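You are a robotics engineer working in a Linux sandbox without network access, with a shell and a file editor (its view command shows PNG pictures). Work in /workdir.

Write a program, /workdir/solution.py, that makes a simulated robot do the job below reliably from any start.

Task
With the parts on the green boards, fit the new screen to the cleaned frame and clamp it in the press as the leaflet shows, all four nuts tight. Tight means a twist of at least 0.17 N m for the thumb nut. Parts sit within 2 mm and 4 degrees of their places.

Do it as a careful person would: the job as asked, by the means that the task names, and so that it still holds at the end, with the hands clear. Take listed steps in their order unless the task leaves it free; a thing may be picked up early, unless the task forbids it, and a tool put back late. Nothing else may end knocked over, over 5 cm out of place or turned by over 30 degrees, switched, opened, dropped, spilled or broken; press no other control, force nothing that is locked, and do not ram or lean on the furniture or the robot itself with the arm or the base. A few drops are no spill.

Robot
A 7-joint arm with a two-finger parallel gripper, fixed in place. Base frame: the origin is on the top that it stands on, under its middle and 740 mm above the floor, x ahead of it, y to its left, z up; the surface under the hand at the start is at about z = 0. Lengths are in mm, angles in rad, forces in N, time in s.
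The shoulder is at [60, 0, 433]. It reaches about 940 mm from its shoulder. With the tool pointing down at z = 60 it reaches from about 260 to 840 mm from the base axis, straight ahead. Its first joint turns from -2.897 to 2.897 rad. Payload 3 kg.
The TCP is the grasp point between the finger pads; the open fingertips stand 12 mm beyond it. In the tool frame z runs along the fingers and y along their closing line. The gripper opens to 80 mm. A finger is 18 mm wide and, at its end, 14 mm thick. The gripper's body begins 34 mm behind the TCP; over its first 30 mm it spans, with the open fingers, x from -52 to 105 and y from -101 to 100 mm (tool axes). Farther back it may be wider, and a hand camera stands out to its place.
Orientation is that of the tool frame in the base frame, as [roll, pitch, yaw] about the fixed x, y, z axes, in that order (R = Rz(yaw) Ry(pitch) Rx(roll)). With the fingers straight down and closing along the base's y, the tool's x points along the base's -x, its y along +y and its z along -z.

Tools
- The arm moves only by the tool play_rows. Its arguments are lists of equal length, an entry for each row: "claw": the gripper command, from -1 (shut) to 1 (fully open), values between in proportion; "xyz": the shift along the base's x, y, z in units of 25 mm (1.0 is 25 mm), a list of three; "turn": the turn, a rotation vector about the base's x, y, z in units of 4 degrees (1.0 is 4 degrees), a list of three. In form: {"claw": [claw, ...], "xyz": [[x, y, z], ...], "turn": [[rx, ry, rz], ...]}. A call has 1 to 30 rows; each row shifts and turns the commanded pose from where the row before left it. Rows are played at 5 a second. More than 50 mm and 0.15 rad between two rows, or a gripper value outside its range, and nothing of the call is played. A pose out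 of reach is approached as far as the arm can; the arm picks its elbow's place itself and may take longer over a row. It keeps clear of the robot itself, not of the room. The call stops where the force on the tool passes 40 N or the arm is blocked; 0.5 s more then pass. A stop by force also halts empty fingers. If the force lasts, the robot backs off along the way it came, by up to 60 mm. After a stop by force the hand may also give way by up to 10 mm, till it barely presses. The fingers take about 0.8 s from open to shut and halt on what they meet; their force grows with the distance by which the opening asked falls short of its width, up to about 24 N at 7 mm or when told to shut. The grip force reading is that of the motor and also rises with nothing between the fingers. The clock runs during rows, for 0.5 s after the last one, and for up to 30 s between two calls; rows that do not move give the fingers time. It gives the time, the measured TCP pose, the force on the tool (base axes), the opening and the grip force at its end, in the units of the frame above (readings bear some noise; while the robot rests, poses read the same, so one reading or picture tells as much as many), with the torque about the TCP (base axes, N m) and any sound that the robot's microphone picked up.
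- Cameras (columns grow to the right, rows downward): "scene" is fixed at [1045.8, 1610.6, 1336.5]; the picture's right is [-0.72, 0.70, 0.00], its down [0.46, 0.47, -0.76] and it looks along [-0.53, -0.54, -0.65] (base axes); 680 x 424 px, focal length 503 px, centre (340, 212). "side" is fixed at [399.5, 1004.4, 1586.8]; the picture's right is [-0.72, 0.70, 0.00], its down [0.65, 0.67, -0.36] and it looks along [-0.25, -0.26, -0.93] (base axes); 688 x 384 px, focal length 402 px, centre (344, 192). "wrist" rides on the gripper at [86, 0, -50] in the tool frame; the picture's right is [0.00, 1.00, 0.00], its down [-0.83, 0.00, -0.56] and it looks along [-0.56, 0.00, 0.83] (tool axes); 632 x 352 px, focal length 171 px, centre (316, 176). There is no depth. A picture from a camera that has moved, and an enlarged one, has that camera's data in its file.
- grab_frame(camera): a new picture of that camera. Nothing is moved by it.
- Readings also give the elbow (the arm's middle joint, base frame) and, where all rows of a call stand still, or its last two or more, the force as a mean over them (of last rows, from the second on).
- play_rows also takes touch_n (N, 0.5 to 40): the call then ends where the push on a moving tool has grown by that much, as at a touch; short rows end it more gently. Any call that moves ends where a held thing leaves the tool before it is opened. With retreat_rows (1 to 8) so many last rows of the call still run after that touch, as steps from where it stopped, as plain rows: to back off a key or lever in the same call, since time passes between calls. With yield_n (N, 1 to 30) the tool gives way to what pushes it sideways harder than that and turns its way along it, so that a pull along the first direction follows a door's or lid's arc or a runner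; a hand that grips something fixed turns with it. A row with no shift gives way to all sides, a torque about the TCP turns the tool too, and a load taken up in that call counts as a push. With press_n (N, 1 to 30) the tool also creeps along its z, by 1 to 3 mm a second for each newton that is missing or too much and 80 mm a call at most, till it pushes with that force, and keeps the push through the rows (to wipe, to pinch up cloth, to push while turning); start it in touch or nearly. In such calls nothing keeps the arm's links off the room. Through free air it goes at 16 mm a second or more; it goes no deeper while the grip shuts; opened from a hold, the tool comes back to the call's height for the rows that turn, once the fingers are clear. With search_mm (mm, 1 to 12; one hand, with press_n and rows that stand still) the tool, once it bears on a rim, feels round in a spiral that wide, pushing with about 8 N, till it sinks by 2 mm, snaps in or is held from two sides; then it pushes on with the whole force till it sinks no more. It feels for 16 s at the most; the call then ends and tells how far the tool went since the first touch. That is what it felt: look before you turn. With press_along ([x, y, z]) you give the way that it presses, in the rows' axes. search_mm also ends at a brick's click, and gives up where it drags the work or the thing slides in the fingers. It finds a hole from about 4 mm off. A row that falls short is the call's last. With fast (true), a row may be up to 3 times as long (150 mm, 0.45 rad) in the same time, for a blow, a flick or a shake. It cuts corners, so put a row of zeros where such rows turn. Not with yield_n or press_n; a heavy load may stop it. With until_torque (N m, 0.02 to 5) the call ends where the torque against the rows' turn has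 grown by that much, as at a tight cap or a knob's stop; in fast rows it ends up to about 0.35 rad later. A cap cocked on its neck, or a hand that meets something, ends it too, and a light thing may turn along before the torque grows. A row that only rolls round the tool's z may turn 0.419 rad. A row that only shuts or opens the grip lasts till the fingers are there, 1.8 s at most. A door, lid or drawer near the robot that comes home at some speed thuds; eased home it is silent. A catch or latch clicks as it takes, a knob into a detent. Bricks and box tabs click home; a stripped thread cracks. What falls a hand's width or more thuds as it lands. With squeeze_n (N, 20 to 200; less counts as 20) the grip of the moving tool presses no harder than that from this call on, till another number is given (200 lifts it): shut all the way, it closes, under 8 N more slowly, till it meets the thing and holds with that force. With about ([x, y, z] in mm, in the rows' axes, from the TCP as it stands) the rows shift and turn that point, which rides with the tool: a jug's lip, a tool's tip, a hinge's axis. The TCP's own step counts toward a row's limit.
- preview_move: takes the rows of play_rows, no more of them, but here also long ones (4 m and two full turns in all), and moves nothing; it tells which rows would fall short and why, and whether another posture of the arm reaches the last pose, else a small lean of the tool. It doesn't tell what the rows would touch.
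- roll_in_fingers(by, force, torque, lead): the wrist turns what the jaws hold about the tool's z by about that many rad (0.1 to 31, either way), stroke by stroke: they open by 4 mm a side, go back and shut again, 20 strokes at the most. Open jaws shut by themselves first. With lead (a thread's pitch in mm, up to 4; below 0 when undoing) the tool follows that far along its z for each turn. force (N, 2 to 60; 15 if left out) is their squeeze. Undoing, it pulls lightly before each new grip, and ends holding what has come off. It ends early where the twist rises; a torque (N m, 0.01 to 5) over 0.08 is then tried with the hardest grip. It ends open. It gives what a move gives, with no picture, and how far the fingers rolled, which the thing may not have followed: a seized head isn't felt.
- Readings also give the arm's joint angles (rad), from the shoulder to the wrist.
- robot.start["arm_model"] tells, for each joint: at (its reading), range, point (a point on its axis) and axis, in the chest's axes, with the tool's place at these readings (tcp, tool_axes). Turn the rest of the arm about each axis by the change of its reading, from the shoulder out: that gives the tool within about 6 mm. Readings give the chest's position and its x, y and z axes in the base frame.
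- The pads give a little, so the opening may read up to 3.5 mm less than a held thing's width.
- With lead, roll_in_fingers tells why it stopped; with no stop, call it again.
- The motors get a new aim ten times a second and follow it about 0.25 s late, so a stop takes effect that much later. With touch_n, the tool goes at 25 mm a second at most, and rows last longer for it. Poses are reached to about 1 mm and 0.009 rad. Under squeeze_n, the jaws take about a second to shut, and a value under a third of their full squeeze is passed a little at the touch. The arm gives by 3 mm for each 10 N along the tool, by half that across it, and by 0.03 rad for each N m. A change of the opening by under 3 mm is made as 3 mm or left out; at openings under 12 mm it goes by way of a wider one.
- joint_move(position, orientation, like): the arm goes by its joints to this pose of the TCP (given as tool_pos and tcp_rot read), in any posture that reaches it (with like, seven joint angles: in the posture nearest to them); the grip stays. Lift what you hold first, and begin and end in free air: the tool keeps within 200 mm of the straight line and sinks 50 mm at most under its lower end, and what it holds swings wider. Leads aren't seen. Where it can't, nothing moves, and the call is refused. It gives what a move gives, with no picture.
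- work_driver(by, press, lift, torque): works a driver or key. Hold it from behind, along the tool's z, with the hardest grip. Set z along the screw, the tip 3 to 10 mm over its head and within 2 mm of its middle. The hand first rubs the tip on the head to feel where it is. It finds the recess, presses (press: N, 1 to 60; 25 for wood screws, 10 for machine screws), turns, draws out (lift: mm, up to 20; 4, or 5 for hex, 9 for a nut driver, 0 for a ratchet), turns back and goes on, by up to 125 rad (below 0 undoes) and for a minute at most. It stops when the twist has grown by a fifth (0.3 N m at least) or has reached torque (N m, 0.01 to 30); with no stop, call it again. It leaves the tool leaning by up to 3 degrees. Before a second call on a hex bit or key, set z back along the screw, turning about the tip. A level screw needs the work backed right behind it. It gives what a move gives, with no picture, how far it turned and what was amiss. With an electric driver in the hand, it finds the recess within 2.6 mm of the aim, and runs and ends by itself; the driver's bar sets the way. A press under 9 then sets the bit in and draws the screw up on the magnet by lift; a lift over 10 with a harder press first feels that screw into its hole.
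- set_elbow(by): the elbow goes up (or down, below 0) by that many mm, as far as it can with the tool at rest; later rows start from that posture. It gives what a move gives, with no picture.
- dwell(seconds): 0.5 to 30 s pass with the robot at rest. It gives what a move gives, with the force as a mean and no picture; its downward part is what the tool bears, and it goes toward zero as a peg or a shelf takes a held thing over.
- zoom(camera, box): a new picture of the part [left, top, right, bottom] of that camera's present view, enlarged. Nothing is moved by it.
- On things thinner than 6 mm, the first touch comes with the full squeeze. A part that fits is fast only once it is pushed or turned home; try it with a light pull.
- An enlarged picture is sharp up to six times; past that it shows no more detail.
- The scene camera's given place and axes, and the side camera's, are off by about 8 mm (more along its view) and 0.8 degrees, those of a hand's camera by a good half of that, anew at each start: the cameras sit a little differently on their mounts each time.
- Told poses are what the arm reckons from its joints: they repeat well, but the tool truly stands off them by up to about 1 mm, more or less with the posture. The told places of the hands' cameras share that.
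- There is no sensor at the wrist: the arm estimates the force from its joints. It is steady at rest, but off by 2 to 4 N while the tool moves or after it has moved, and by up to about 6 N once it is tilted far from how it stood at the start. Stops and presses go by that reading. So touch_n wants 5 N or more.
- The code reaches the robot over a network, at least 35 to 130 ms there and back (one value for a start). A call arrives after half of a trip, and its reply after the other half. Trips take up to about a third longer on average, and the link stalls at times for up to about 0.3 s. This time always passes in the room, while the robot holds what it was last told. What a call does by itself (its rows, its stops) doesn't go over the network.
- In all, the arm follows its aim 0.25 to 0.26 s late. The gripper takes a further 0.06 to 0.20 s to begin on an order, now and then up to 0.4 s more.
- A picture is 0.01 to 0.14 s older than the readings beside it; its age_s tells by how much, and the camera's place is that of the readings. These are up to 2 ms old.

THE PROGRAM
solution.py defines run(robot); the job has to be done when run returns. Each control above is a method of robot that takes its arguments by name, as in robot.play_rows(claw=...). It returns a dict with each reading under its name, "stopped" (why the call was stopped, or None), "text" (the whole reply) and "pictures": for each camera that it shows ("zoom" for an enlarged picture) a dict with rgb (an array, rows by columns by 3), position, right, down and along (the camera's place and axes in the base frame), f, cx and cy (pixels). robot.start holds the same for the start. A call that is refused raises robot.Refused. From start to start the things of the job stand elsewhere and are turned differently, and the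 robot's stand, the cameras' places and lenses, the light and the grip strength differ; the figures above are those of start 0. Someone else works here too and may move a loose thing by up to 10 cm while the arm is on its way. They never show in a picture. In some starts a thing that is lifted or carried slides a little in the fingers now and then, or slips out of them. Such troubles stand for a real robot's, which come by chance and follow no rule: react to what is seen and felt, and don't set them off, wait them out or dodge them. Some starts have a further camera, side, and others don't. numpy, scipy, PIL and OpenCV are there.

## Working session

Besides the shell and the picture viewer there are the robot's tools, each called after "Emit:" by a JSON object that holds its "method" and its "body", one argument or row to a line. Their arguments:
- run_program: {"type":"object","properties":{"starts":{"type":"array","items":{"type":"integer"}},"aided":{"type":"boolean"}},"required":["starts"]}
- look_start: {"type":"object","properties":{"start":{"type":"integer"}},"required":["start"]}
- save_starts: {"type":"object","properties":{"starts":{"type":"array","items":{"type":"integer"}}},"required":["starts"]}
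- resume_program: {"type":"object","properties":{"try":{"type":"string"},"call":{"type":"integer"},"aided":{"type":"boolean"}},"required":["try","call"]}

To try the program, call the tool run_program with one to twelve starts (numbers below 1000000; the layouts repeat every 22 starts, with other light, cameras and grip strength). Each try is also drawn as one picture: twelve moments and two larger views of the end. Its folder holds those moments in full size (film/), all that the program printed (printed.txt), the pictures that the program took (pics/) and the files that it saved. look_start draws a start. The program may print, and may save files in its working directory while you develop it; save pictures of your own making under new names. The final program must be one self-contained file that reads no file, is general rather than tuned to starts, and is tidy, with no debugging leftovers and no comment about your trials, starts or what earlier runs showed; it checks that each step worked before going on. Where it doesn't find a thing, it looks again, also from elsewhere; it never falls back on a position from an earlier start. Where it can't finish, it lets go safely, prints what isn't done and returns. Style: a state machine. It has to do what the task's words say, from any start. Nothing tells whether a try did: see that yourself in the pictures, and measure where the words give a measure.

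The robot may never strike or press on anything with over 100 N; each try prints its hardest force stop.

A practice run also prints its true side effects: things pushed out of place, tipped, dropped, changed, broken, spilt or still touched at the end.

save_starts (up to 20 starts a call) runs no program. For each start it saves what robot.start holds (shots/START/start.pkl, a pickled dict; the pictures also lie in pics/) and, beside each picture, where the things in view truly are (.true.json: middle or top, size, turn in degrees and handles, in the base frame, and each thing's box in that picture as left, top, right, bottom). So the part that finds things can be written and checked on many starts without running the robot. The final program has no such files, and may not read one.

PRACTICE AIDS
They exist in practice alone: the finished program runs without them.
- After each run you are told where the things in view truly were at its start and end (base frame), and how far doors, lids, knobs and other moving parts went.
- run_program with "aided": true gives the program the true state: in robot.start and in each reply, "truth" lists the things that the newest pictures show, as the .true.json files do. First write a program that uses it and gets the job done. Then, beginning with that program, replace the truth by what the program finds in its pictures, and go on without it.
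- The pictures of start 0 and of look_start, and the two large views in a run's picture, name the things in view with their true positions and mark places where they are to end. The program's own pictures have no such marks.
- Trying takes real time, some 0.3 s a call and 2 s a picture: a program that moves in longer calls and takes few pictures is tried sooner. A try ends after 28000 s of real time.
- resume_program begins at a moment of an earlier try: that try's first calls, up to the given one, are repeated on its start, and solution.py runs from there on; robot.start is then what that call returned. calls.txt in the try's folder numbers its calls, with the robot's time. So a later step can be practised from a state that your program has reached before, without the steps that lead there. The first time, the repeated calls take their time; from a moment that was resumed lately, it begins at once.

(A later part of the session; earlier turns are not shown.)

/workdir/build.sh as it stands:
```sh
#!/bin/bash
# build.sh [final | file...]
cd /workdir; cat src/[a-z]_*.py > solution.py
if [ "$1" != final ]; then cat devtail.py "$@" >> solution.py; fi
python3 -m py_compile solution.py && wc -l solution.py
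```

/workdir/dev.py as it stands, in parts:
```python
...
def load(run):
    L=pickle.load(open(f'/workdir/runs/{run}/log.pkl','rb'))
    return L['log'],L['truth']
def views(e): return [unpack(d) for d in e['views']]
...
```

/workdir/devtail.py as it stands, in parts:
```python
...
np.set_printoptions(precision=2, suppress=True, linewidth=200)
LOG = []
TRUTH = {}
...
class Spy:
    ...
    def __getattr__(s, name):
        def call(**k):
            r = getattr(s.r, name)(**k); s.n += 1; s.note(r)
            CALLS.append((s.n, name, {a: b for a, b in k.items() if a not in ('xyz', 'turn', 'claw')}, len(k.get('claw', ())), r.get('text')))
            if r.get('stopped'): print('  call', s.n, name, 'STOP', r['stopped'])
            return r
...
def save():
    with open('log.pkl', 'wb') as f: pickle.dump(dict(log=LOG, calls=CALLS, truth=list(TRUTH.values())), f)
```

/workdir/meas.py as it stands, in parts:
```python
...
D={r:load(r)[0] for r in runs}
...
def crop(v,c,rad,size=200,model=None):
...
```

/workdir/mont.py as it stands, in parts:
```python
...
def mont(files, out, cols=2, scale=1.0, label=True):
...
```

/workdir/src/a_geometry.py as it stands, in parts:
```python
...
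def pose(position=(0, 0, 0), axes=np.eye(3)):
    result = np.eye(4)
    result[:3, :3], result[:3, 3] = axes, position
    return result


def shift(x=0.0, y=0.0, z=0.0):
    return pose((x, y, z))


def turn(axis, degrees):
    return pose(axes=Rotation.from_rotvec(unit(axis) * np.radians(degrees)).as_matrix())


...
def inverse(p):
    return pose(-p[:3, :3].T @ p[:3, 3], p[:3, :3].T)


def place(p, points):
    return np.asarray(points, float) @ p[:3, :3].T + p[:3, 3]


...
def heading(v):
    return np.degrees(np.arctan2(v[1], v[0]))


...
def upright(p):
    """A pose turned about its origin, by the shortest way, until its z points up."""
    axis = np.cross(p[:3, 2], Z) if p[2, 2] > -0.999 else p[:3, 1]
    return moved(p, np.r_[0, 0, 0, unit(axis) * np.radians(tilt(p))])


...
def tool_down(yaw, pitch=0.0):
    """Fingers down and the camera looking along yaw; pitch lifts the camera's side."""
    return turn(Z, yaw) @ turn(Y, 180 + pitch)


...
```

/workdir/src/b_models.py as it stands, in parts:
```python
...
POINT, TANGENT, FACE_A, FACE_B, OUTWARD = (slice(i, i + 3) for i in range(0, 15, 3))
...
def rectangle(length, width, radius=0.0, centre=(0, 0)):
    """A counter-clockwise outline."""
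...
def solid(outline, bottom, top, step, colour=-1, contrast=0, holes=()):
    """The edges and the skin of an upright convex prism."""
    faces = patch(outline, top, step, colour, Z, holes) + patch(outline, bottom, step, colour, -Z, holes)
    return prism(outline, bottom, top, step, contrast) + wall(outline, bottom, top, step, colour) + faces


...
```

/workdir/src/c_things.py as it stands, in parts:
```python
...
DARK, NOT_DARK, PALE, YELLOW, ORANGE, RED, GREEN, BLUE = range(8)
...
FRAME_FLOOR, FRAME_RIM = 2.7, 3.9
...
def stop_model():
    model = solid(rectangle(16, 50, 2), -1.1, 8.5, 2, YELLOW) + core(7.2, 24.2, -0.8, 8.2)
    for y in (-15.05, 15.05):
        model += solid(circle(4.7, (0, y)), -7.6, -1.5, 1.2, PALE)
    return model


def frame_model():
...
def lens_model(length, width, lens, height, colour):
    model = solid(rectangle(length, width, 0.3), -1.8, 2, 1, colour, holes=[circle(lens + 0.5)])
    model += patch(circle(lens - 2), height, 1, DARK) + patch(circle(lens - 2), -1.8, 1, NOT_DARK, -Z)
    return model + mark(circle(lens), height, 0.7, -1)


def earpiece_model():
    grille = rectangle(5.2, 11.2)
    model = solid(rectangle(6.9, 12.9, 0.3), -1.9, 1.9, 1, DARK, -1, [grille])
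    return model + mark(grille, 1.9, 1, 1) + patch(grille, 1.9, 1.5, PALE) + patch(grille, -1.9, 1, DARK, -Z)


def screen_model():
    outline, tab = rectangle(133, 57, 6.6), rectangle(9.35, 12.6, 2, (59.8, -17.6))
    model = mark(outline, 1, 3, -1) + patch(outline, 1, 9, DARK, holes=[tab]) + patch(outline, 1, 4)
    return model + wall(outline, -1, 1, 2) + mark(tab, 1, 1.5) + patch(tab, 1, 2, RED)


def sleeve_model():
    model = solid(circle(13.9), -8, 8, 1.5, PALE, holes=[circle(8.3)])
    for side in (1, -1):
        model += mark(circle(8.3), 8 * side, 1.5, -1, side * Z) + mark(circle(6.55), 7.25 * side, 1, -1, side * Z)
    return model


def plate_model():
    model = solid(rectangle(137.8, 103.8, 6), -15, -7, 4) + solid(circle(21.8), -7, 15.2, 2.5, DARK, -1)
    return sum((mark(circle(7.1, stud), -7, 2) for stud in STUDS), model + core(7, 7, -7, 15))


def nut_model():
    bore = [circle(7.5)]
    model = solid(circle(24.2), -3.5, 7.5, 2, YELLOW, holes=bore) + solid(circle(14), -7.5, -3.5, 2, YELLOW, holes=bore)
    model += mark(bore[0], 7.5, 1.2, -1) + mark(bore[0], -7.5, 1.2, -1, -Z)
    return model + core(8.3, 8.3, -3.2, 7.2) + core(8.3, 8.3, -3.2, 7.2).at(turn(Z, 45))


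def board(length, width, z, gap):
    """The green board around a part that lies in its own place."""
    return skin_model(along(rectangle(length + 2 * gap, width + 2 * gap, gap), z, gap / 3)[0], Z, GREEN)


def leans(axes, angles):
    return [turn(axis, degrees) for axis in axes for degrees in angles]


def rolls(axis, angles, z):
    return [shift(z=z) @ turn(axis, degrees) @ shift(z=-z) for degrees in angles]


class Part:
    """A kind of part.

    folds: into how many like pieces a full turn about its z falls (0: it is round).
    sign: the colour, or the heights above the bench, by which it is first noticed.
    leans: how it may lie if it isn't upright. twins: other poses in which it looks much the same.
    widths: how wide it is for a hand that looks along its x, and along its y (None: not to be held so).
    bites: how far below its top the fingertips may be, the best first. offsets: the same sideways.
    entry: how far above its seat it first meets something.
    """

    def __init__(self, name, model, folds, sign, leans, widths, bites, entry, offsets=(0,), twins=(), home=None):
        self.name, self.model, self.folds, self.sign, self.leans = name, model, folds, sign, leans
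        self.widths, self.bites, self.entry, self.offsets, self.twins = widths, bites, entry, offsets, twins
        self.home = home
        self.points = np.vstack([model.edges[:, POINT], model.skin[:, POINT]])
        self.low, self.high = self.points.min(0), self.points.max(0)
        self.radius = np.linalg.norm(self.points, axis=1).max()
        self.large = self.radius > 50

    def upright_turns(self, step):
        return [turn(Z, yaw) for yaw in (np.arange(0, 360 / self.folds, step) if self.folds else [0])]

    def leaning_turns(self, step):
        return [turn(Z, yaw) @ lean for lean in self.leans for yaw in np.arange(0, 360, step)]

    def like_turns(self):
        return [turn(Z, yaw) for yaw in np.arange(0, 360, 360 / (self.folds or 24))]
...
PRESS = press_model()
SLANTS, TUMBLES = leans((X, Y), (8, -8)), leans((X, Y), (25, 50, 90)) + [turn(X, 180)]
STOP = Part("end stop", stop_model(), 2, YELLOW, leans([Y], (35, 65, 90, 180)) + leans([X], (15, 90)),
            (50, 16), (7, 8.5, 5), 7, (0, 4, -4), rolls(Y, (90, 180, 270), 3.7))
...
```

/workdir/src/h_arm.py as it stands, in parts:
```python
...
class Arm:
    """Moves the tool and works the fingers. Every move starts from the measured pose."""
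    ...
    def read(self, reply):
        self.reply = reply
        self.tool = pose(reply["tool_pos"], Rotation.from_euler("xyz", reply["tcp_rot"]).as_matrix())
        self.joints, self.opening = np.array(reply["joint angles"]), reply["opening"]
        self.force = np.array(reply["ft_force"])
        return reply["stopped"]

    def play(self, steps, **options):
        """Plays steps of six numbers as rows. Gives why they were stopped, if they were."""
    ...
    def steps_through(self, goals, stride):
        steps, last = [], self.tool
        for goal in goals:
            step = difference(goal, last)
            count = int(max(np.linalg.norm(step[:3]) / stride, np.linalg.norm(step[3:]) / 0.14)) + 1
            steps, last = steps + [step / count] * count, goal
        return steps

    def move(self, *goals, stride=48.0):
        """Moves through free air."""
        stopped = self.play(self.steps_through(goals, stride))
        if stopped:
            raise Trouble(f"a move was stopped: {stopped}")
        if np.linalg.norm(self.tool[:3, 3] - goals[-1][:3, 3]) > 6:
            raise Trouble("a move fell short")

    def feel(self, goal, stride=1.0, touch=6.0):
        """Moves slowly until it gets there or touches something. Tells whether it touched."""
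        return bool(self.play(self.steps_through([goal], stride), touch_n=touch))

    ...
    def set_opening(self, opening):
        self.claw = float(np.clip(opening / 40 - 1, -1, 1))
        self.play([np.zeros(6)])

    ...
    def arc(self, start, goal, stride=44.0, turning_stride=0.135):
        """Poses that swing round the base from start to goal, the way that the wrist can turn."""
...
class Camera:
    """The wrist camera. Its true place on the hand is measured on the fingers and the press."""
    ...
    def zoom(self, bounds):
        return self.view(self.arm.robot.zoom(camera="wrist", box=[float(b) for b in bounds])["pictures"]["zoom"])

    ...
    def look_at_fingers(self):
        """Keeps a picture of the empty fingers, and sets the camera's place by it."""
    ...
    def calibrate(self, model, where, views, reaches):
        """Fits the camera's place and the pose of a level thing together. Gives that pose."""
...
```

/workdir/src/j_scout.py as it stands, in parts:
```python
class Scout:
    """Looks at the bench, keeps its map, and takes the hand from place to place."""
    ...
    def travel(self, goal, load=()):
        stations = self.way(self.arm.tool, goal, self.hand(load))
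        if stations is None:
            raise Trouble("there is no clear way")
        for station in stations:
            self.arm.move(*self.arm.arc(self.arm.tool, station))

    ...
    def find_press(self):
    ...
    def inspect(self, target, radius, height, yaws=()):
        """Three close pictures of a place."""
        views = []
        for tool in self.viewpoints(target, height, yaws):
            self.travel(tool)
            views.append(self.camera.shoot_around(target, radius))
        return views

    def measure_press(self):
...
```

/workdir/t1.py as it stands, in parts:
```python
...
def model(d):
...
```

View /workdir/v/a.png

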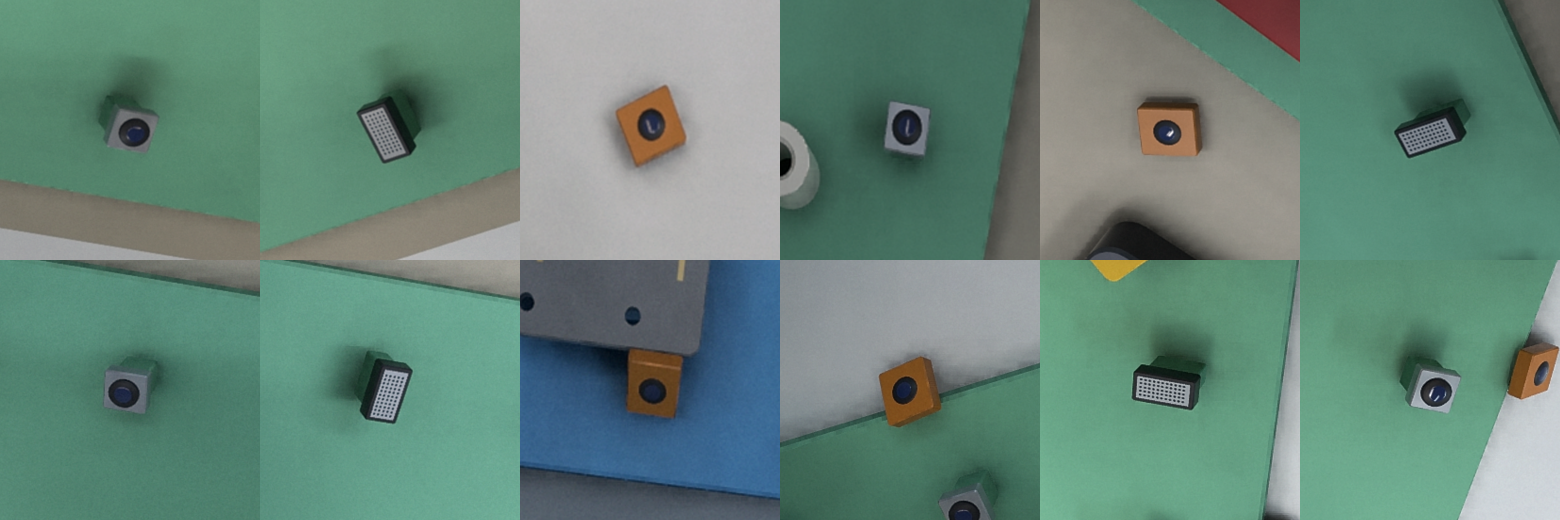

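```bash
cd /workdir && cat > t27.py <<'E'
exec(open('meas.py').read())
ims=[]
for r in ['012_start0','014_start18']:
    for e in D[r]:
        if e['tag'] in ('cleaned phone frame','replacement screen','press plate'):
            ims.append(crop(views(e)[0],e['truth']['centre'],95,520))
mont(ims,'v/a.png',3,label=False)
import glob
fs=sorted(glob.glob('runs/003_start0/pics/*zoom.png'))
mont([cv2.imread(f)[...,::-1] for f in fs],'v/b.png',3)
E
python3 t27.py; cat mont.py
```

```text
import sys
from PIL import Image, ImageDraw
def mont(files, out, cols=2, scale=1.0, label=True):
    ims=[Image.open(f).convert('RGB') if isinstance(f,str) else Image.fromarray(f) for f in files]
    if scale!=1: ims=[i.resize((int(i.width*scale),int(i.height*scale)),Image.LANCZOS) for i in ims]
    w=max(i.width for i in ims); h=max(i.height for i in ims)
    rows=(len(ims)+cols-1)//cols
    M=Image.new('RGB',(w*cols,h*rows))
    for k,i in enumerate(ims):
        if label:
            d=ImageDraw.Draw(i); t=files[k].split('/')[-1] if isinstance(files[k],str) else str(k)
            d.rectangle([0,0,6*len(t)+4,12],fill=(0,0,0)); d.text((2,0),t,fill=(255,255,0))
        M.paste(i,((k%cols)*w,(k//cols)*h))
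    M.save(out)
if __name__=='__main__':
    mont(sys.argv[4:], sys.argv[1], int(sys.argv[2]), float(sys.argv[3]))
```

View /workdir/v/a.png

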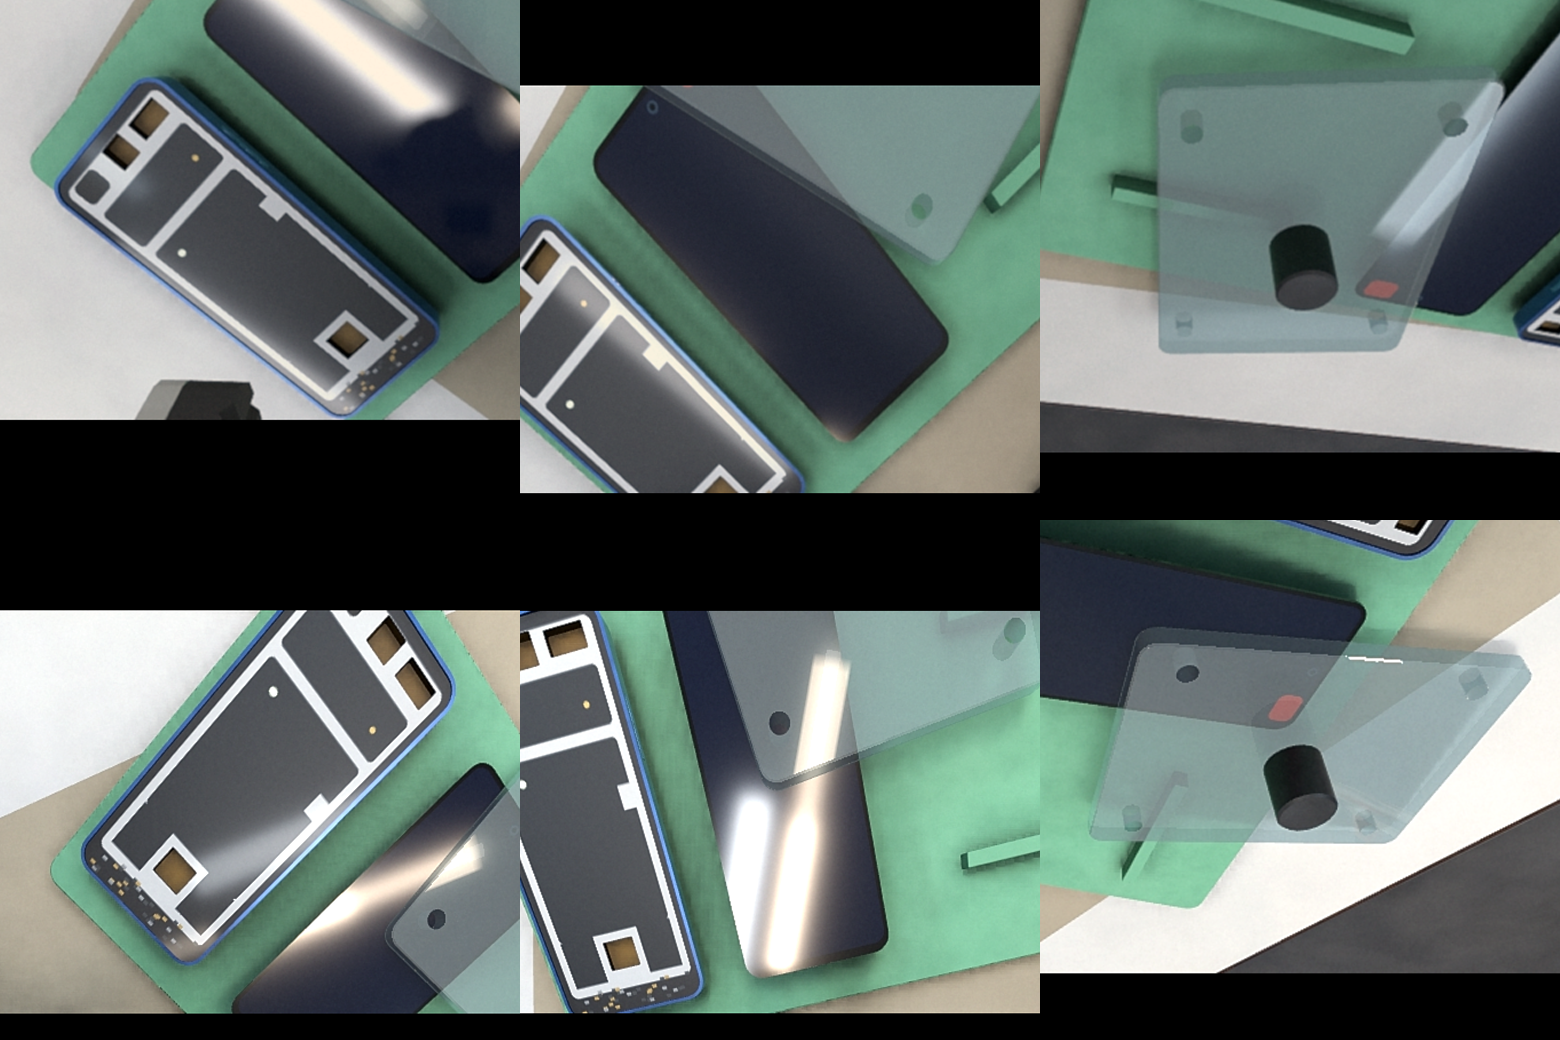

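View /workdir/v/b.png

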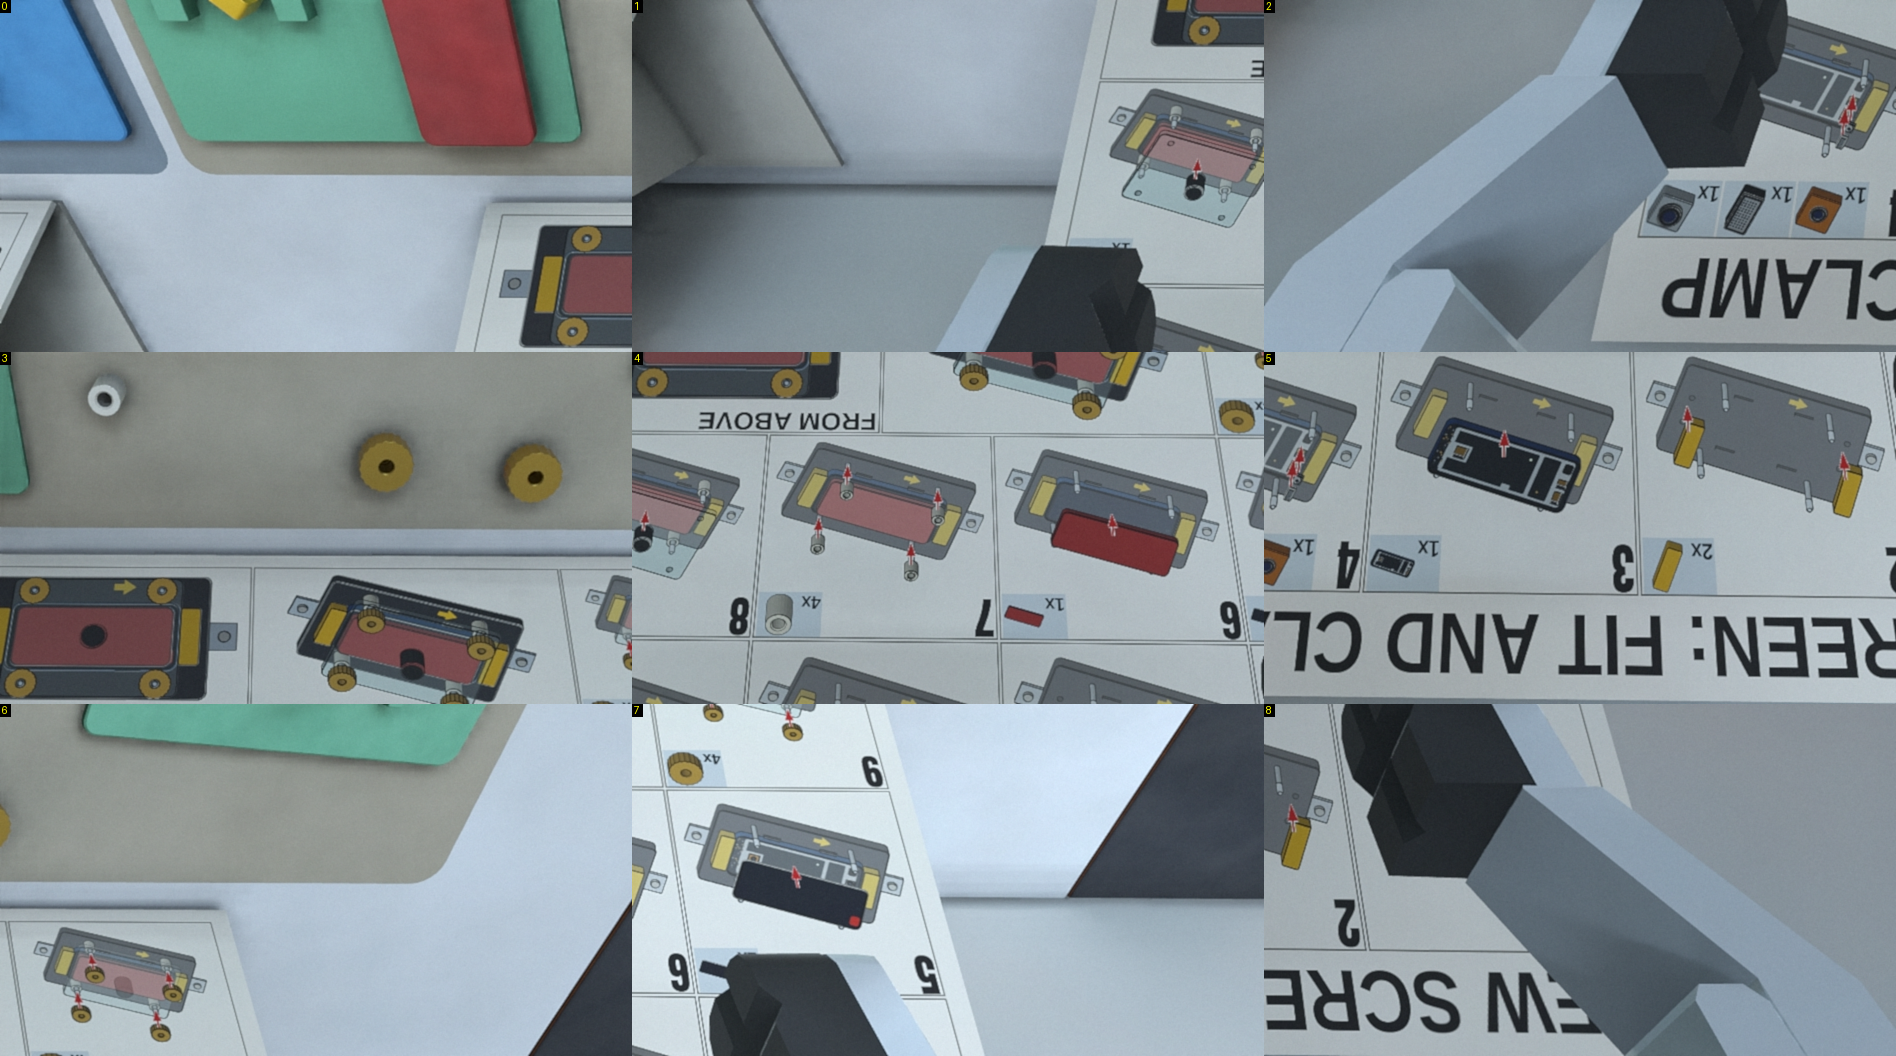

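```bash
cd /workdir && python3 - <<'E'
import pickle
for r,n in (('014_start6',71),('014_start13',92),('014_start9',192)):
    C=pickle.load(open(f'runs/{r}/log.pkl','rb'))['calls']
    for c in C:
        if n-2<=c[0]<=n: print(r,c[:4],c[4][:700].replace('\n',' | '),'\n')
E
cat runs/014_start9/printed.txt | head; ls runs/014_start9
```

```text
014_start6 (69, 'zoom', {'camera': 'wrist', 'box': [190.76072995868878, 151.8435169863634, 315.39706746561706, 221.2612239522475]}, 0) 5.06 times; it has an f, cx and cy of its own 

014_start6 (70, 'play_rows', {}, 30) t: 94.0 | tool_pos: [331.1, 235.8, 84.7] | tcp_rot: [-2.935, 0.167, -0.775] | ft_force: [0.8, -0.6, 0.8] | ft_torque: [0.04, -0.06, -0.01] | opening: 80.0 | finger_force: 0.0 | joint angles: [1.328, 0.52, -0.438, 2.578, 1.988, 0.372, -3.355] | elbow: [147.2, 207.0, 669.8] | joints allow a turn about the tool's z of: [6.283, -0.349] | chest position: [-0.1, 0.1, 433.0] | chest axes: [[1.0, 0.0, 0.0], [0.0, 1.0, 0.0], [0.0, 0.0, 1.0]] 

014_start6 (71, 'play_rows', {}, 17) t: 96.2 | tool_pos: [312.5, 236.2, 84.8] | tcp_rot: [-2.888, -0.063, 0.141] | ft_force: [0.8, 0.1, 0.2] | ft_torque: [-0.14, -0.06, -0.03] | opening: 80.0 | finger_force: 0.1 | joint angles: [2.491, 1.529, -1.084, 2.754, 2.271, 1.412, -3.641] | elbow: [-149.0, 250.0, 408.1] | out of reach, approached as far as the arm can: row 8 (row 8: the arm would meet the robot's body; short by 2.0 mm and 0.122 rad) | joints allow a turn about the tool's z of: [6.283, 0.0] | chest position: [-0.2, 0.1, 433.0] | chest axes: [[1.0, 0.0001, 0.0], [-0.0001, 1.0, 0.0], [0.0, 0.0, 1.0]] 

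014_start13 (90, 'zoom', {'camera': 'wrist', 'box': [192.25523013595298, 151.26548539271803, 316.10730991073456, 220.24639058373563]}, 0) 5.11 times; it has an f, cx and cy of its own 

014_start13 (91, 'play_rows', {}, 30) t: 119.8 | tool_pos: [227.6, 359.7, 105.9] | tcp_rot: [-2.939, 0.164, -0.332] | ft_force: [-0.6, -1.0, 1.6] | ft_torque: [-0.32, 0.01, -0.09] | opening: 80.0 | finger_force: 0.1 | joint angles: [0.841, 0.485, 0.412, 2.491, 1.726, -0.017, -3.33] | elbow: [178.1, 182.0, 677.0] | joints allow a turn about the tool's z of: [6.283, -0.349] | chest position: [-0.1, -0.0, 433.1] | chest axes: [[1.0, 0.0, 0.0], [0.0, 1.0, 0.0001], [0.0, -0.0001, 1.0]] 

014_start13 (92, 'play_rows', {}, 17) t: 122.8 | tool_pos: [215.0, 353.8, 105.2] | tcp_rot: [-2.882, 0.005, 0.317] | ft_force: [-0.8, -1.2, 0.0] | ft_torque: [-0.12, 0.14, 0.12] | opening: 80.0 | finger_force: 0.1 | joint angles: [2.487, 0.911, -1.066, 2.608, 1.923, 0.867, -3.641] | elbow: [-113.2, 224.1, 594.9] | out of reach, approached as far as the arm can: row 6 (row 6: the arm would meet the robot's body; short by 3.0 mm and 0.14 rad) | joints allow a turn about the tool's z of: [5.934, 0.0] | chest position: [-0.1, -0.0, 433.1] | chest axes: [[1.0, 0.0, 0.0], [0.0, 1.0, 0.0], [0.0, 0.0, 1.0]] 

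014_start9 (190, 'preview_move', {}, 10) would fall short: row 3, 4, 5, 6, 7, 8, 9, 10 (row 3: joint 5, 6 at its end (1 is at the shoulder); short by 37.0 mm and 0.646 rad; another posture of the arm reaches the last pose) 

014_start9 (191, 'preview_move', {}, 9) would fall short: row 5, 6, 7, 8, 9 (row 5: joint 6, 7 at its end (1 is at the shoulder); short by 15.0 mm and 0.14 rad; another posture of the arm reaches the last pose) 

014_start9 (192, 'preview_move', {}, 8) would fall short: row 3, 4, 5, 6, 7, 8 (row 3: joint 5, 6 at its end (1 is at the shoulder); short by 66.0 mm and 0.471 rad; another posture of the arm reaches the last pose) 

[ 0.06  0.01  0.38 -0.11 -2.88  0.07] 12.564710940727581
thumb nut [665.0, 138.0, 8.0] there is no place to look from 192
calls.txt
film
film.png
log.pkl
pics
printed.txt
solution.py
```

```bash
cd /workdir && python3 - <<'E'
import re
s=open('src/c_things.py').read()
a=s.index('class Part:'); b=s.index('    def upright_turns')
s=s[:a]+'''class Part:
    """A kind of part.

    folds: into how many like pieces a full turn about its z falls (0: it is round).
    sign: the colour, or the heights above the bench, by which it is first noticed.
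    leans: how it may lie if it isn't upright. twins: other poses in which it looks much the same.
    body: the length, width, bottom and top of what the fingers hold.
    bite: how far below that top the fingertips should be.
    entry: how far above its seat it first meets something. drop: from how far it may be let go.
    """

    def __init__(self, name, model, folds, sign, leans, body, bite, entry, drop, twins=(), home=None):
        self.name, self.model, self.folds, self.sign, self.leans = name, model, folds, sign, leans
        self.body, self.bite, self.entry, self.drop, self.twins, self.home = body, bite, entry, drop, twins, home
        self.points = np.vstack([model.edges[:, POINT], model.skin[:, POINT]])
        self.low, self.high = self.points.min(0), self.points.max(0)
        self.radius = np.linalg.norm(self.points, axis=1).max()
        self.large = self.radius > 50

'''+s[b:]
a=s.index('STOP = Part(')
s=s[:a]+'''STOP = Part("end stop", stop_model(), 2, YELLOW, leans([Y], (35, 55, 90, 180)) + leans([X], (15, 90)),
            (16, 50, -1.1, 8.5), bite=7.5, entry=7, drop=3, twins=rolls(Y, (90, 180, 270), 3.7))
FRAME = Part("frame", frame_model(), 1, (5, 30), SLANTS,
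             (120, 60, -4, FRAME_RIM), bite=4.5, entry=10, drop=0, twins=[turn(Z, 180)])
READER = Part("fingerprint reader", lens_model(10.9, 11.9, 5.9, 2.1, ORANGE), 2, ORANGE, TUMBLES,
              (11, 12, -1.8, 2), bite=2.2, entry=4, drop=3, twins=[turn(Z, 90), turn(X, 180)])
EARPIECE = Part("earpiece", earpiece_model(), 2, (-1, 30), TUMBLES,
                (7, 13, -1.9, 1.9), bite=2.2, entry=4, drop=4.5, twins=[turn(X, 180)], home=board(7, 13, -2, 5))
SELFIE = Part("selfie camera", lens_model(8.7, 8.7, 6.5, 2.45, PALE), 4, (-1, 30), TUMBLES,
              (9, 9, -1.8, 2), bite=2.2, entry=4, drop=4.5, twins=[turn(X, 180)], home=board(9, 9, -2, 5))
SCREEN = Part("screen", screen_model(), 1, (1, 30), SLANTS,
              (118, 57, -1, 1), bite=1.6, entry=1.2, drop=1.6, twins=[turn(Z, 180)])
PAD = Part("pad", solid(rectangle(126, 52, 6), -2.4, 3.2, 4, RED), 2, RED, SLANTS,
           (112, 52, -3.2, 3.2), bite=4.5, entry=0, drop=0)
SLEEVE = Part("sleeve", sleeve_model(), 0, (9, 32), leans([Y], (25, 50, 70, 90)),
              (14, 14, -8, 8), bite=8, entry=33, drop=14)
PLATE = Part("plate", plate_model(), 2, (26, 62), SLANTS, (22, 22, -7, 15.2), bite=16, entry=17, drop=0)
NUT = Part("thumb nut", nut_model(), 0, YELLOW, leans([Y], (20, 43, 65, 90, 135, 180)),
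           (24.5, 24.5, -3.5, 7.5), bite=9, entry=9, drop=9, twins=rolls(Y, [180], 2))
'''
open('src/c_things.py','w').write(s)
E
cat > exp.py <<'E'
def run(robot):
    robot=Spy(robot); arm=Arm(robot); cam=Camera(arm); sc=Scout(arm,cam)
    try:
        print(robot.start['arm_model']['range'])
        cam.look_at_fingers(); sc.find_press()
        sc.press=cam.calibrate(PRESS,sc.press,sc.inspect(sc.press[:3,3],90,190,[heading(-sc.press[:3,1])]),(6,4,3,2,1.5))
        sc.measure_press(); P=sc.press; print(P)
        arm.set_opening(0); print('closed',arm.opening, arm.reply['finger_force'])
        for x,y in ((0,0),(-10,280),(31,32.5),(52.2,41.1)):
            T=P@shift(x,y)@tool_down(-90)
            top=33 if x>50 else (-12 if y>100 else 0)
            sc.travel(shift(z=100)@T); arm.move(shift(z=top+20)@T)
            t=arm.feel(shift(z=top+4)@T,0.5,6); print((x,y),t,place(inverse(P),arm.tool[:3,3]),arm.tool[2,3],arm.force); print(arm.reply['text'][-400:])
            arm.read(arm.robot.dwell(seconds=0.5)); print('  dwell',place(inverse(P),arm.tool[:3,3]),arm.force)
            for n in (10,20):
                arm.play([np.zeros(6)]*6,press_n=n); print('  press',n,place(inverse(P),arm.tool[:3,3]),arm.force)
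            print(arm.reply['text'][-300:])
            arm.move(shift(z=80)@arm.tool)
    except Exception: traceback.print_exc()
    save()
E
./build.sh exp.py
```

```text
1273 solution.py
```

Emit:
{"method": "run_program", "body": {
  "starts": [5],
  "aided": true
}}

```text
start 5: the program ran to its end; ended at 41 s after 38 calls; force stops 1, the hardest at 40 N; side effects: none; picture: runs/015_start5/film.png
truly, at the start (base frame, mm): cleaned phone frame middle [628.0, 414.0, 17.0], turned -147.0 degrees; earpiece middle [258.0, 57.0, 15.0], turned -135.0 degrees; replacement screen middle [670.0, 348.0, 14.0], turned -147.0 degrees; pressure pad middle [429.0, -40.0, 17.0], turned -45.0 degrees; press plate middle [707.0, 312.0, 30.0], turned -172.0 degrees; end stop middle [364.0, 153.0, 9.0], turned 46.0 degrees; end stop middle [400.0, -107.0, 14.0], turned 50.0 degrees; stop sleeve middle [303.0, -36.0, 13.0], turned -152.0 degrees; stop sleeve middle [361.0, -54.0, 13.0], turned 92.0 degrees; stop sleeve middle [504.0, 40.0, 8.0], turned 105.0 degrees; thumb nut middle [214.0, 284.0, 8.0], turned 83.0 degrees; thumb nut middle [201.0, -17.0, 13.0], turned 42.0 degrees; thumb nut middle [348.0, 255.0, 8.0], turned 90.0 degrees; thumb nut middle [281.0, 199.0, 8.0], turned -43.0 degrees
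truly, at the end (base frame, mm): cleaned phone frame middle [628.0, 414.0, 17.0], turned -147.0 degrees; selfie camera middle [293.0, 93.0, 15.0], turned -135.0 degrees; fingerprint reader middle [391.0, 198.0, 2.0], turned -32.0 degrees; replacement screen middle [670.0, 348.0, 14.0], turned -147.0 degrees; pressure pad middle [429.0, -40.0, 17.0], turned -45.0 degrees; press plate middle [707.0, 312.0, 30.0], turned -172.0 degrees; end stop middle [364.0, 153.0, 9.0], turned 46.0 degrees; end stop middle [400.0, -107.0, 14.0], turned 50.0 degrees; stop sleeve middle [592.0, 59.0, 8.0], turned 108.0 degrees; stop sleeve middle [303.0, -36.0, 13.0], turned -152.0 degrees; stop sleeve middle [361.0, -54.0, 13.0], turned 92.0 degrees; stop sleeve middle [504.0, 40.0, 8.0], turned 105.0 degrees; thumb nut middle [348.0, 255.0, 8.0], turned 90.0 degrees; wide green parts board middle [342.0, -26.0, 7.0], turned -135.0 degrees; leaflet middle [710.0, -38.0, 133.0], turned -135.0 degrees; narrow green parts board middle [682.0, 330.0, 7.0], turned -147.0 degrees
[[-2.86234, 2.86234], [-1.72788, 1.72788], [-2.86234, 2.86234], [0.10472, 3.03687], [-2.86234, 2.86234], [-0.57596, 3.12414], [-3.64774, 2.07694]]
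[[  0.71  -0.71  -0.   494.95]
 [  0.71   0.71  -0.   148.68]
 [  0.     0.     1.    12.32]
 [  0.     0.     0.     1.  ]]
closed 0.0 31.1
  call 34 play_rows STOP stopped in row 17: the force on the tool passed its limit at 40 N (the readings are from after the stop); the commanded pose is now the measured one
(0, 0) True [ 0.54 -0.37 12.68] 25.0 [-0.1  1.3  1.2]
4, 2.34, 0.468, 0.065, 0.74]
elbow: [307.9, 118.2, 609.8]
joints allow a turn about the tool's z of: [1.92, -5.585]
chest position: [-0.0, 0.1, 432.9]
chest axes: [[1.0, 0.0, 0.0], [0.0, 1.0, 0.0], [0.0, 0.0, 1.0]]
stops so far: 1, the hardest at 40 N
stopped in row 17: the force on the tool passed its limit at 40 N (the readings are from after the stop); the commanded pose is now the measured one
  dwell [ 0.4  -0.37 12.58] [-0.2  1.2  1.1]
  press 10 [ 0.54 -0.51 12.18] [-3.4  0.2  9.4]
  press 20 [ 0.54 -0.51 12.18] [-7.2 -0.9 20.4]
oint angles: [0.459, 0.744, -0.042, 2.339, 0.469, 0.065, 0.742]
elbow: [307.9, 119.1, 609.7]
joints allow a turn about the tool's z of: [1.92, -5.585]
chest position: [-0.1, 0.1, 432.9]
chest axes: [[1.0, 0.0, 0.0003], [0.0, 1.0, 0.0001], [-0.0003, -0.0001, 1.0]]
stops so far: 1, the hardest at 40 N
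Traceback (most recent call last):
  File "solution.py", line 1271, in run
    arm.move(shift(z=80)@arm.tool)
    ~~~~~~~~^^^^^^^^^^^^^^^^^^^^^^
  File "solution.py", line 908, in move
    raise Trouble("a move fell short")
<run_path>.Trouble: a move fell short
```

```bash
cd /workdir && python3 - <<'E'
import pickle
C=pickle.load(open(f'runs/015_start5/log.pkl','rb'))['calls']
for c in C[31:]: print(c[:4],' | '.join(l for l in c[4].split('\n') if not l.startswith(('chest','elbow','joints allow'))),'\n')
E
tail -8 runs/015_start5/calls.txt | cut -c1-300
```

```text
(32, 'play_rows', {}, 12) t: 30.4 | tool_pos: [495.2, 149.1, 112.8] | tcp_rot: [-3.14, -0.003, 2.356] | ft_force: [-1.0, -0.2, 0.3] | ft_torque: [-0.06, -0.33, 0.06] | opening: 0.0 | finger_force: 31.7 | joint angles: [0.59, 0.475, -0.188, 2.463, 0.4, 0.232, 0.817] 

(33, 'play_rows', {}, 2) t: 31.4 | tool_pos: [494.7, 147.6, 31.5] | tcp_rot: [-3.14, -0.003, 2.36] | ft_force: [-1.4, 0.7, 0.5] | ft_torque: [-0.17, -0.33, -0.03] | opening: 0.0 | finger_force: 31.7 | joint angles: [0.464, 0.721, -0.051, 2.354, 0.466, 0.079, 0.744] 

(34, 'play_rows', {'touch_n': 6}, 30) t: 35.2 | tool_pos: [495.6, 148.8, 25.0] | tcp_rot: [3.14, -0.002, 2.36] | ft_force: [-0.1, 1.3, 1.2] | ft_torque: [-0.16, -0.02, -0.02] | opening: 0.0 | finger_force: 0.2 | joint angles: [0.456, 0.742, -0.04, 2.34, 0.468, 0.065, 0.74] | stops so far: 1, the hardest at 40 N | stopped in row 17: the force on the tool passed its limit at 40 N (the readings are from after the stop); the commanded pose is now the measured one 

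(35, 'dwell', {'seconds': 0.5}, 0) t: 36.3 | tool_pos: [495.5, 148.7, 24.9] | tcp_rot: [3.14, -0.002, 2.36] | ft_force: [-0.2, 1.2, 1.1] | mean force: [-0.22, 1.23, 1.17] | ft_torque: [-0.15, -0.03, -0.02] | opening: 0.0 | finger_force: 0.1 | joint angles: [0.456, 0.742, -0.04, 2.34, 0.468, 0.066, 0.74] | stops so far: 1, the hardest at 40 N 

(36, 'play_rows', {'press_n': 10}, 6) t: 38.1 | tool_pos: [495.7, 148.7, 24.5] | tcp_rot: [3.141, 0.0, 2.36] | ft_force: [-3.4, 0.2, 9.4] | mean force: [-3.22, 0.22, 9.24] | ft_torque: [-0.2, -0.06, 0.0] | opening: 0.0 | finger_force: 0.1 | joint angles: [0.459, 0.744, -0.042, 2.339, 0.468, 0.065, 0.742] | stops so far: 1, the hardest at 40 N 

(37, 'play_rows', {'press_n': 20}, 6) t: 39.9 | tool_pos: [495.7, 148.7, 24.5] | tcp_rot: [3.141, 0.0, 2.36] | ft_force: [-7.2, -0.9, 20.4] | mean force: [-6.87, -0.9, 19.65] | ft_torque: [-0.22, -0.02, 0.0] | opening: 0.0 | finger_force: 0.1 | joint angles: [0.459, 0.744, -0.042, 2.339, 0.469, 0.065, 0.742] | stops so far: 1, the hardest at 40 N 

(38, 'play_rows', {}, 2) t: 40.9 | tool_pos: [495.1, 148.9, 97.3] | tcp_rot: [3.14, -0.002, 2.36] | ft_force: [-1.4, 1.0, -0.4] | ft_torque: [-0.23, -0.21, 0.05] | opening: 0.0 | finger_force: 0.1 | joint angles: [0.565, 0.522, -0.157, 2.447, 0.429, 0.194, 0.789] | stops so far: 1, the hardest at 40 N 

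31 27.5 s play_rows
32 30.4 s play_rows
33 31.4 s play_rows
34 35.2 s play_rows
35 36.3 s dwell
36 38.1 s play_rows
37 39.9 s play_rows
38 40.9 s play_rows
```

```bash
cd /workdir && cat > exp.py <<'E'
def run(robot):
    robot=Spy(robot); arm=Arm(robot); cam=Camera(arm); sc=Scout(arm,cam)
    try:
        P=pose((494.95,148.68,12.32))@turn(Z,45)
        def go(T): arm.play(arm.steps_through([T],40)); arm.play(arm.steps_through([T],40))
        def rep(tag,t0): print(tag,'z',place(inverse(P),arm.tool[:3,3])-(0,0,12),arm.force,'dt %.1f'%(arm.reply['t']-t0),[l[:150] for l in arm.reply['text'].split('\n')[8:] if not l.startswith(('chest','elbow','joint','stops so'))])
        T=P@tool_down(-90)
        arm.move(*arm.arc(arm.tool,shift(z=100)@T))
        for op in (0,30):
          arm.set_opening(op)
          for stride,kw in ((0.2,dict(touch_n=5)),(0.5,dict(touch_n=5)),(1,dict(touch_n=5)),(3,dict(touch_n=5)),(0.5,dict(touch_n=5,yield_n=10)),(0.5,dict())):
            go(shift(z=15)@T); t0=arm.reply['t']
            arm.play(arm.steps_through([shift(z=9.2)@T],stride),**kw); rep((op,stride,kw),t0)
          for n,h in ((3,2),(5,2),(5,8),(10,4)):
            go(shift(z=12+h)@T); t0=arm.reply['t']
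            arm.play([np.zeros(6)]*8,press_n=n); rep((op,'press',n,h),t0)
            arm.play([np.zeros(6)]*2); rep('   then still',t0)
        go(shift(z=90)@T)
        for x,y in ((-10,280),(31,32.5),(52.2,41.1)):
            arm.set_opening(0)
            T=P@shift(x,y)@tool_down(-90)
            top=33 if x>50 else (-12 if y>100 else 4)
            go(shift(z=100)@T); go(shift(z=top+16)@T)
            arm.play([np.zeros(6)]*12,press_n=5); rep((x,y),0)
            go(shift(z=100)@T)
    except Exception: traceback.print_exc()
    save()
E
./build.sh exp.py; sed -i "s/            if r.get('stopped'): print('  call', s.n, name, 'STOP', r\['stopped'\])/            if r.get('stopped') and VERBOSE: print('  call', s.n, name, 'STOP', r['stopped'][:90])/; s/^LOG = \[\]/LOG = []; VERBOSE = False/" devtail.py; ./build.sh exp.py
```

```text
1280 solution.py
1280 solution.py
```

Emit:
{"method": "run_program", "body": {
  "starts": [5],
  "aided": true
}}

```text
start 5: the program ran to its end; ended at 126 s after 97 calls; force stops 0; side effects: none; picture: runs/016_start5/film.png
truly, at the start (base frame, mm): cleaned phone frame middle [628.0, 414.0, 17.0], turned -147.0 degrees; earpiece middle [258.0, 57.0, 15.0], turned -135.0 degrees; replacement screen middle [670.0, 348.0, 14.0], turned -147.0 degrees; pressure pad middle [429.0, -40.0, 17.0], turned -45.0 degrees; press plate middle [707.0, 312.0, 30.0], turned -172.0 degrees; end stop middle [364.0, 153.0, 9.0], turned 46.0 degrees; end stop middle [400.0, -107.0, 14.0], turned 50.0 degrees; stop sleeve middle [303.0, -36.0, 13.0], turned -152.0 degrees; stop sleeve middle [361.0, -54.0, 13.0], turned 92.0 degrees; stop sleeve middle [504.0, 40.0, 8.0], turned 105.0 degrees; thumb nut middle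 [214.0, 284.0, 8.0], turned 83.0 degrees; thumb nut middle [201.0, -17.0, 13.0], turned 42.0 degrees; thumb nut middle [348.0, 255.0, 8.0], turned 90.0 degrees; thumb nut middle [281.0, 199.0, 8.0], turned -43.0 degrees
truly, at the end (base frame, mm): cleaned phone frame middle [628.0, 414.0, 17.0], turned -147.0 degrees; selfie camera middle [293.0, 93.0, 15.0], turned -135.0 degrees; fingerprint reader middle [391.0, 198.0, 2.0], turned -32.0 degrees; replacement screen middle [670.0, 348.0, 14.0], turned -147.0 degrees; pressure pad middle [429.0, -40.0, 17.0], turned -45.0 degrees; press plate middle [707.0, 312.0, 30.0], turned -172.0 degrees; end stop middle [364.0, 153.0, 9.0], turned 46.0 degrees; end stop middle [400.0, -107.0, 14.0], turned 50.0 degrees; stop sleeve middle [303.0, -36.0, 13.0], turned -152.0 degrees; stop sleeve middle [361.0, -54.0, 13.0], turned 92.0 degrees; stop sleeve middle [504.0, 40.0, 8.0], turned 105.0 degrees; thumb nut middle [348.0, 255.0, 8.0], turned 90.0 degrees; narrow green parts board middle [682.0, 330.0, 7.0], turned -147.0 degrees; wide green parts board middle [342.0, -26.0, 7.0], turned -135.0 degrees; leaflet middle [710.0, -38.0, 133.0], turned -135.0 degrees
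ol got"]
(0, 0.5, {}) z [ 0.19 -0.73 -0.02] [-2.5 -1.2  7.8] dt 3.3 []
(0, 'press', 3, 2) z [-0.3   1.04  0.08] [-1.8  0.2  2.9] dt 2.2 []
   then still z [-0.3   1.04  0.08] [-1.7  0.4  3. ] dt 3.2 []
(0, 'press', 5, 2) z [-0.09  0.26  0.18] [-2.1  0.7  6.2] dt 2.2 []
   then still z [-0.09  0.26  0.18] [-2.   0.7  6. ] dt 3.2 []
(0, 'press', 5, 8) z [0.54 0.19 0.28] [-0.3  0.3  1. ] dt 2.1 []
   then still z [0.62 0.26 0.28] [-0.3  0.4  1. ] dt 3.1 []
(0, 'press', 10, 4) z [-0.09 -0.02  0.18] [-3.9  0.2  9.2] dt 2.2 []
   then still z [-0.09 -0.02  0.18] [-3.8  0.1  8.9] dt 3.1 []
(30, 0.2, {'touch_n': 5}) z [-0.09  0.12 -0.02] [-0.1  1.3  0.7] dt 3.3 ["stopped in row 14: the force on the tool changed by as much as was asked; the commanded pose now lies on the row's line, as far along as the tool got"]
(30, 0.5, {'touch_n': 5}) z [-0.09 -0.16 -0.02] [0.4 1.  2.1] dt 2.7 ["stopped in row 11: the force on the tool changed by as much as was asked; the commanded pose now lies on the row's line, as far along as the tool got"]
(30, 1, {'touch_n': 5}) z [-0.16  0.9  -0.12] [-0.4  0.3  1.1] dt 1.7 ["stopped in row 6: the force on the tool changed by as much as was asked; the commanded pose now lies on the row's line, as far along as the tool got"]
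(30, 3, {'touch_n': 5}) z [0.4  0.62 0.08] [-0.6  0.9  1.5] dt 1.2 ["stopped in row 2: the force on the tool changed by as much as was asked; the commanded pose now lies on the row's line, as far along as the tool got"]
(30, 0.5, {'touch_n': 5, 'yield_n': 10}) z [0.33 0.12 0.18] [0.7 0.9 0.1] dt 2.5 ["stopped in row 10: the force on the tool changed by as much as was asked; the commanded pose now lies on the row's line, as far along as the tool got"]
(30, 0.5, {}) z [ 0.33  0.54 -0.02] [-0.8  2.8  7.9] dt 3.0 []
(30, 'press', 3, 2) z [-0.02 -0.37  0.28] [-0.7  0.9  1.4] dt 2.2 []
   then still z [-0.02 -0.37  0.28] [-0.9  1.1  1.2] dt 3.2 []
(30, 'press', 5, 2) z [-0.23 -0.87  0.18] [-1.5  0.7  3.8] dt 2.2 []
   then still z [-0.23 -0.87  0.18] [-1.5  0.8  3.8] dt 3.2 []
(30, 'press', 5, 8) z [-0.16 -0.66  1.28] [-0.2  1.   0.3] dt 2.1 []
   then still z [-0.16 -0.66  1.38] [-0.2  0.9  0.3] dt 3.1 []
(30, 'press', 10, 4) z [-0.09  0.26  0.08] [-3.7  1.2 10.2] dt 2.1 []
   then still z [-0.09  0.26  0.08] [-3.5  1.3  9.9] dt 3.1 []
(-10, 280) z [ -9.57 280.56 -11.92] [-0.4  0.5  3.8] dt 105.4 []
(31, 32.5) z [30.46 32.51  6.38] [-3.5 -2.3  4.9] dt 115.7 []
(52.2, 41.1) z [52.52 40.99 33.18] [-1.6  0.4  3.7] dt 124.7 []
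```

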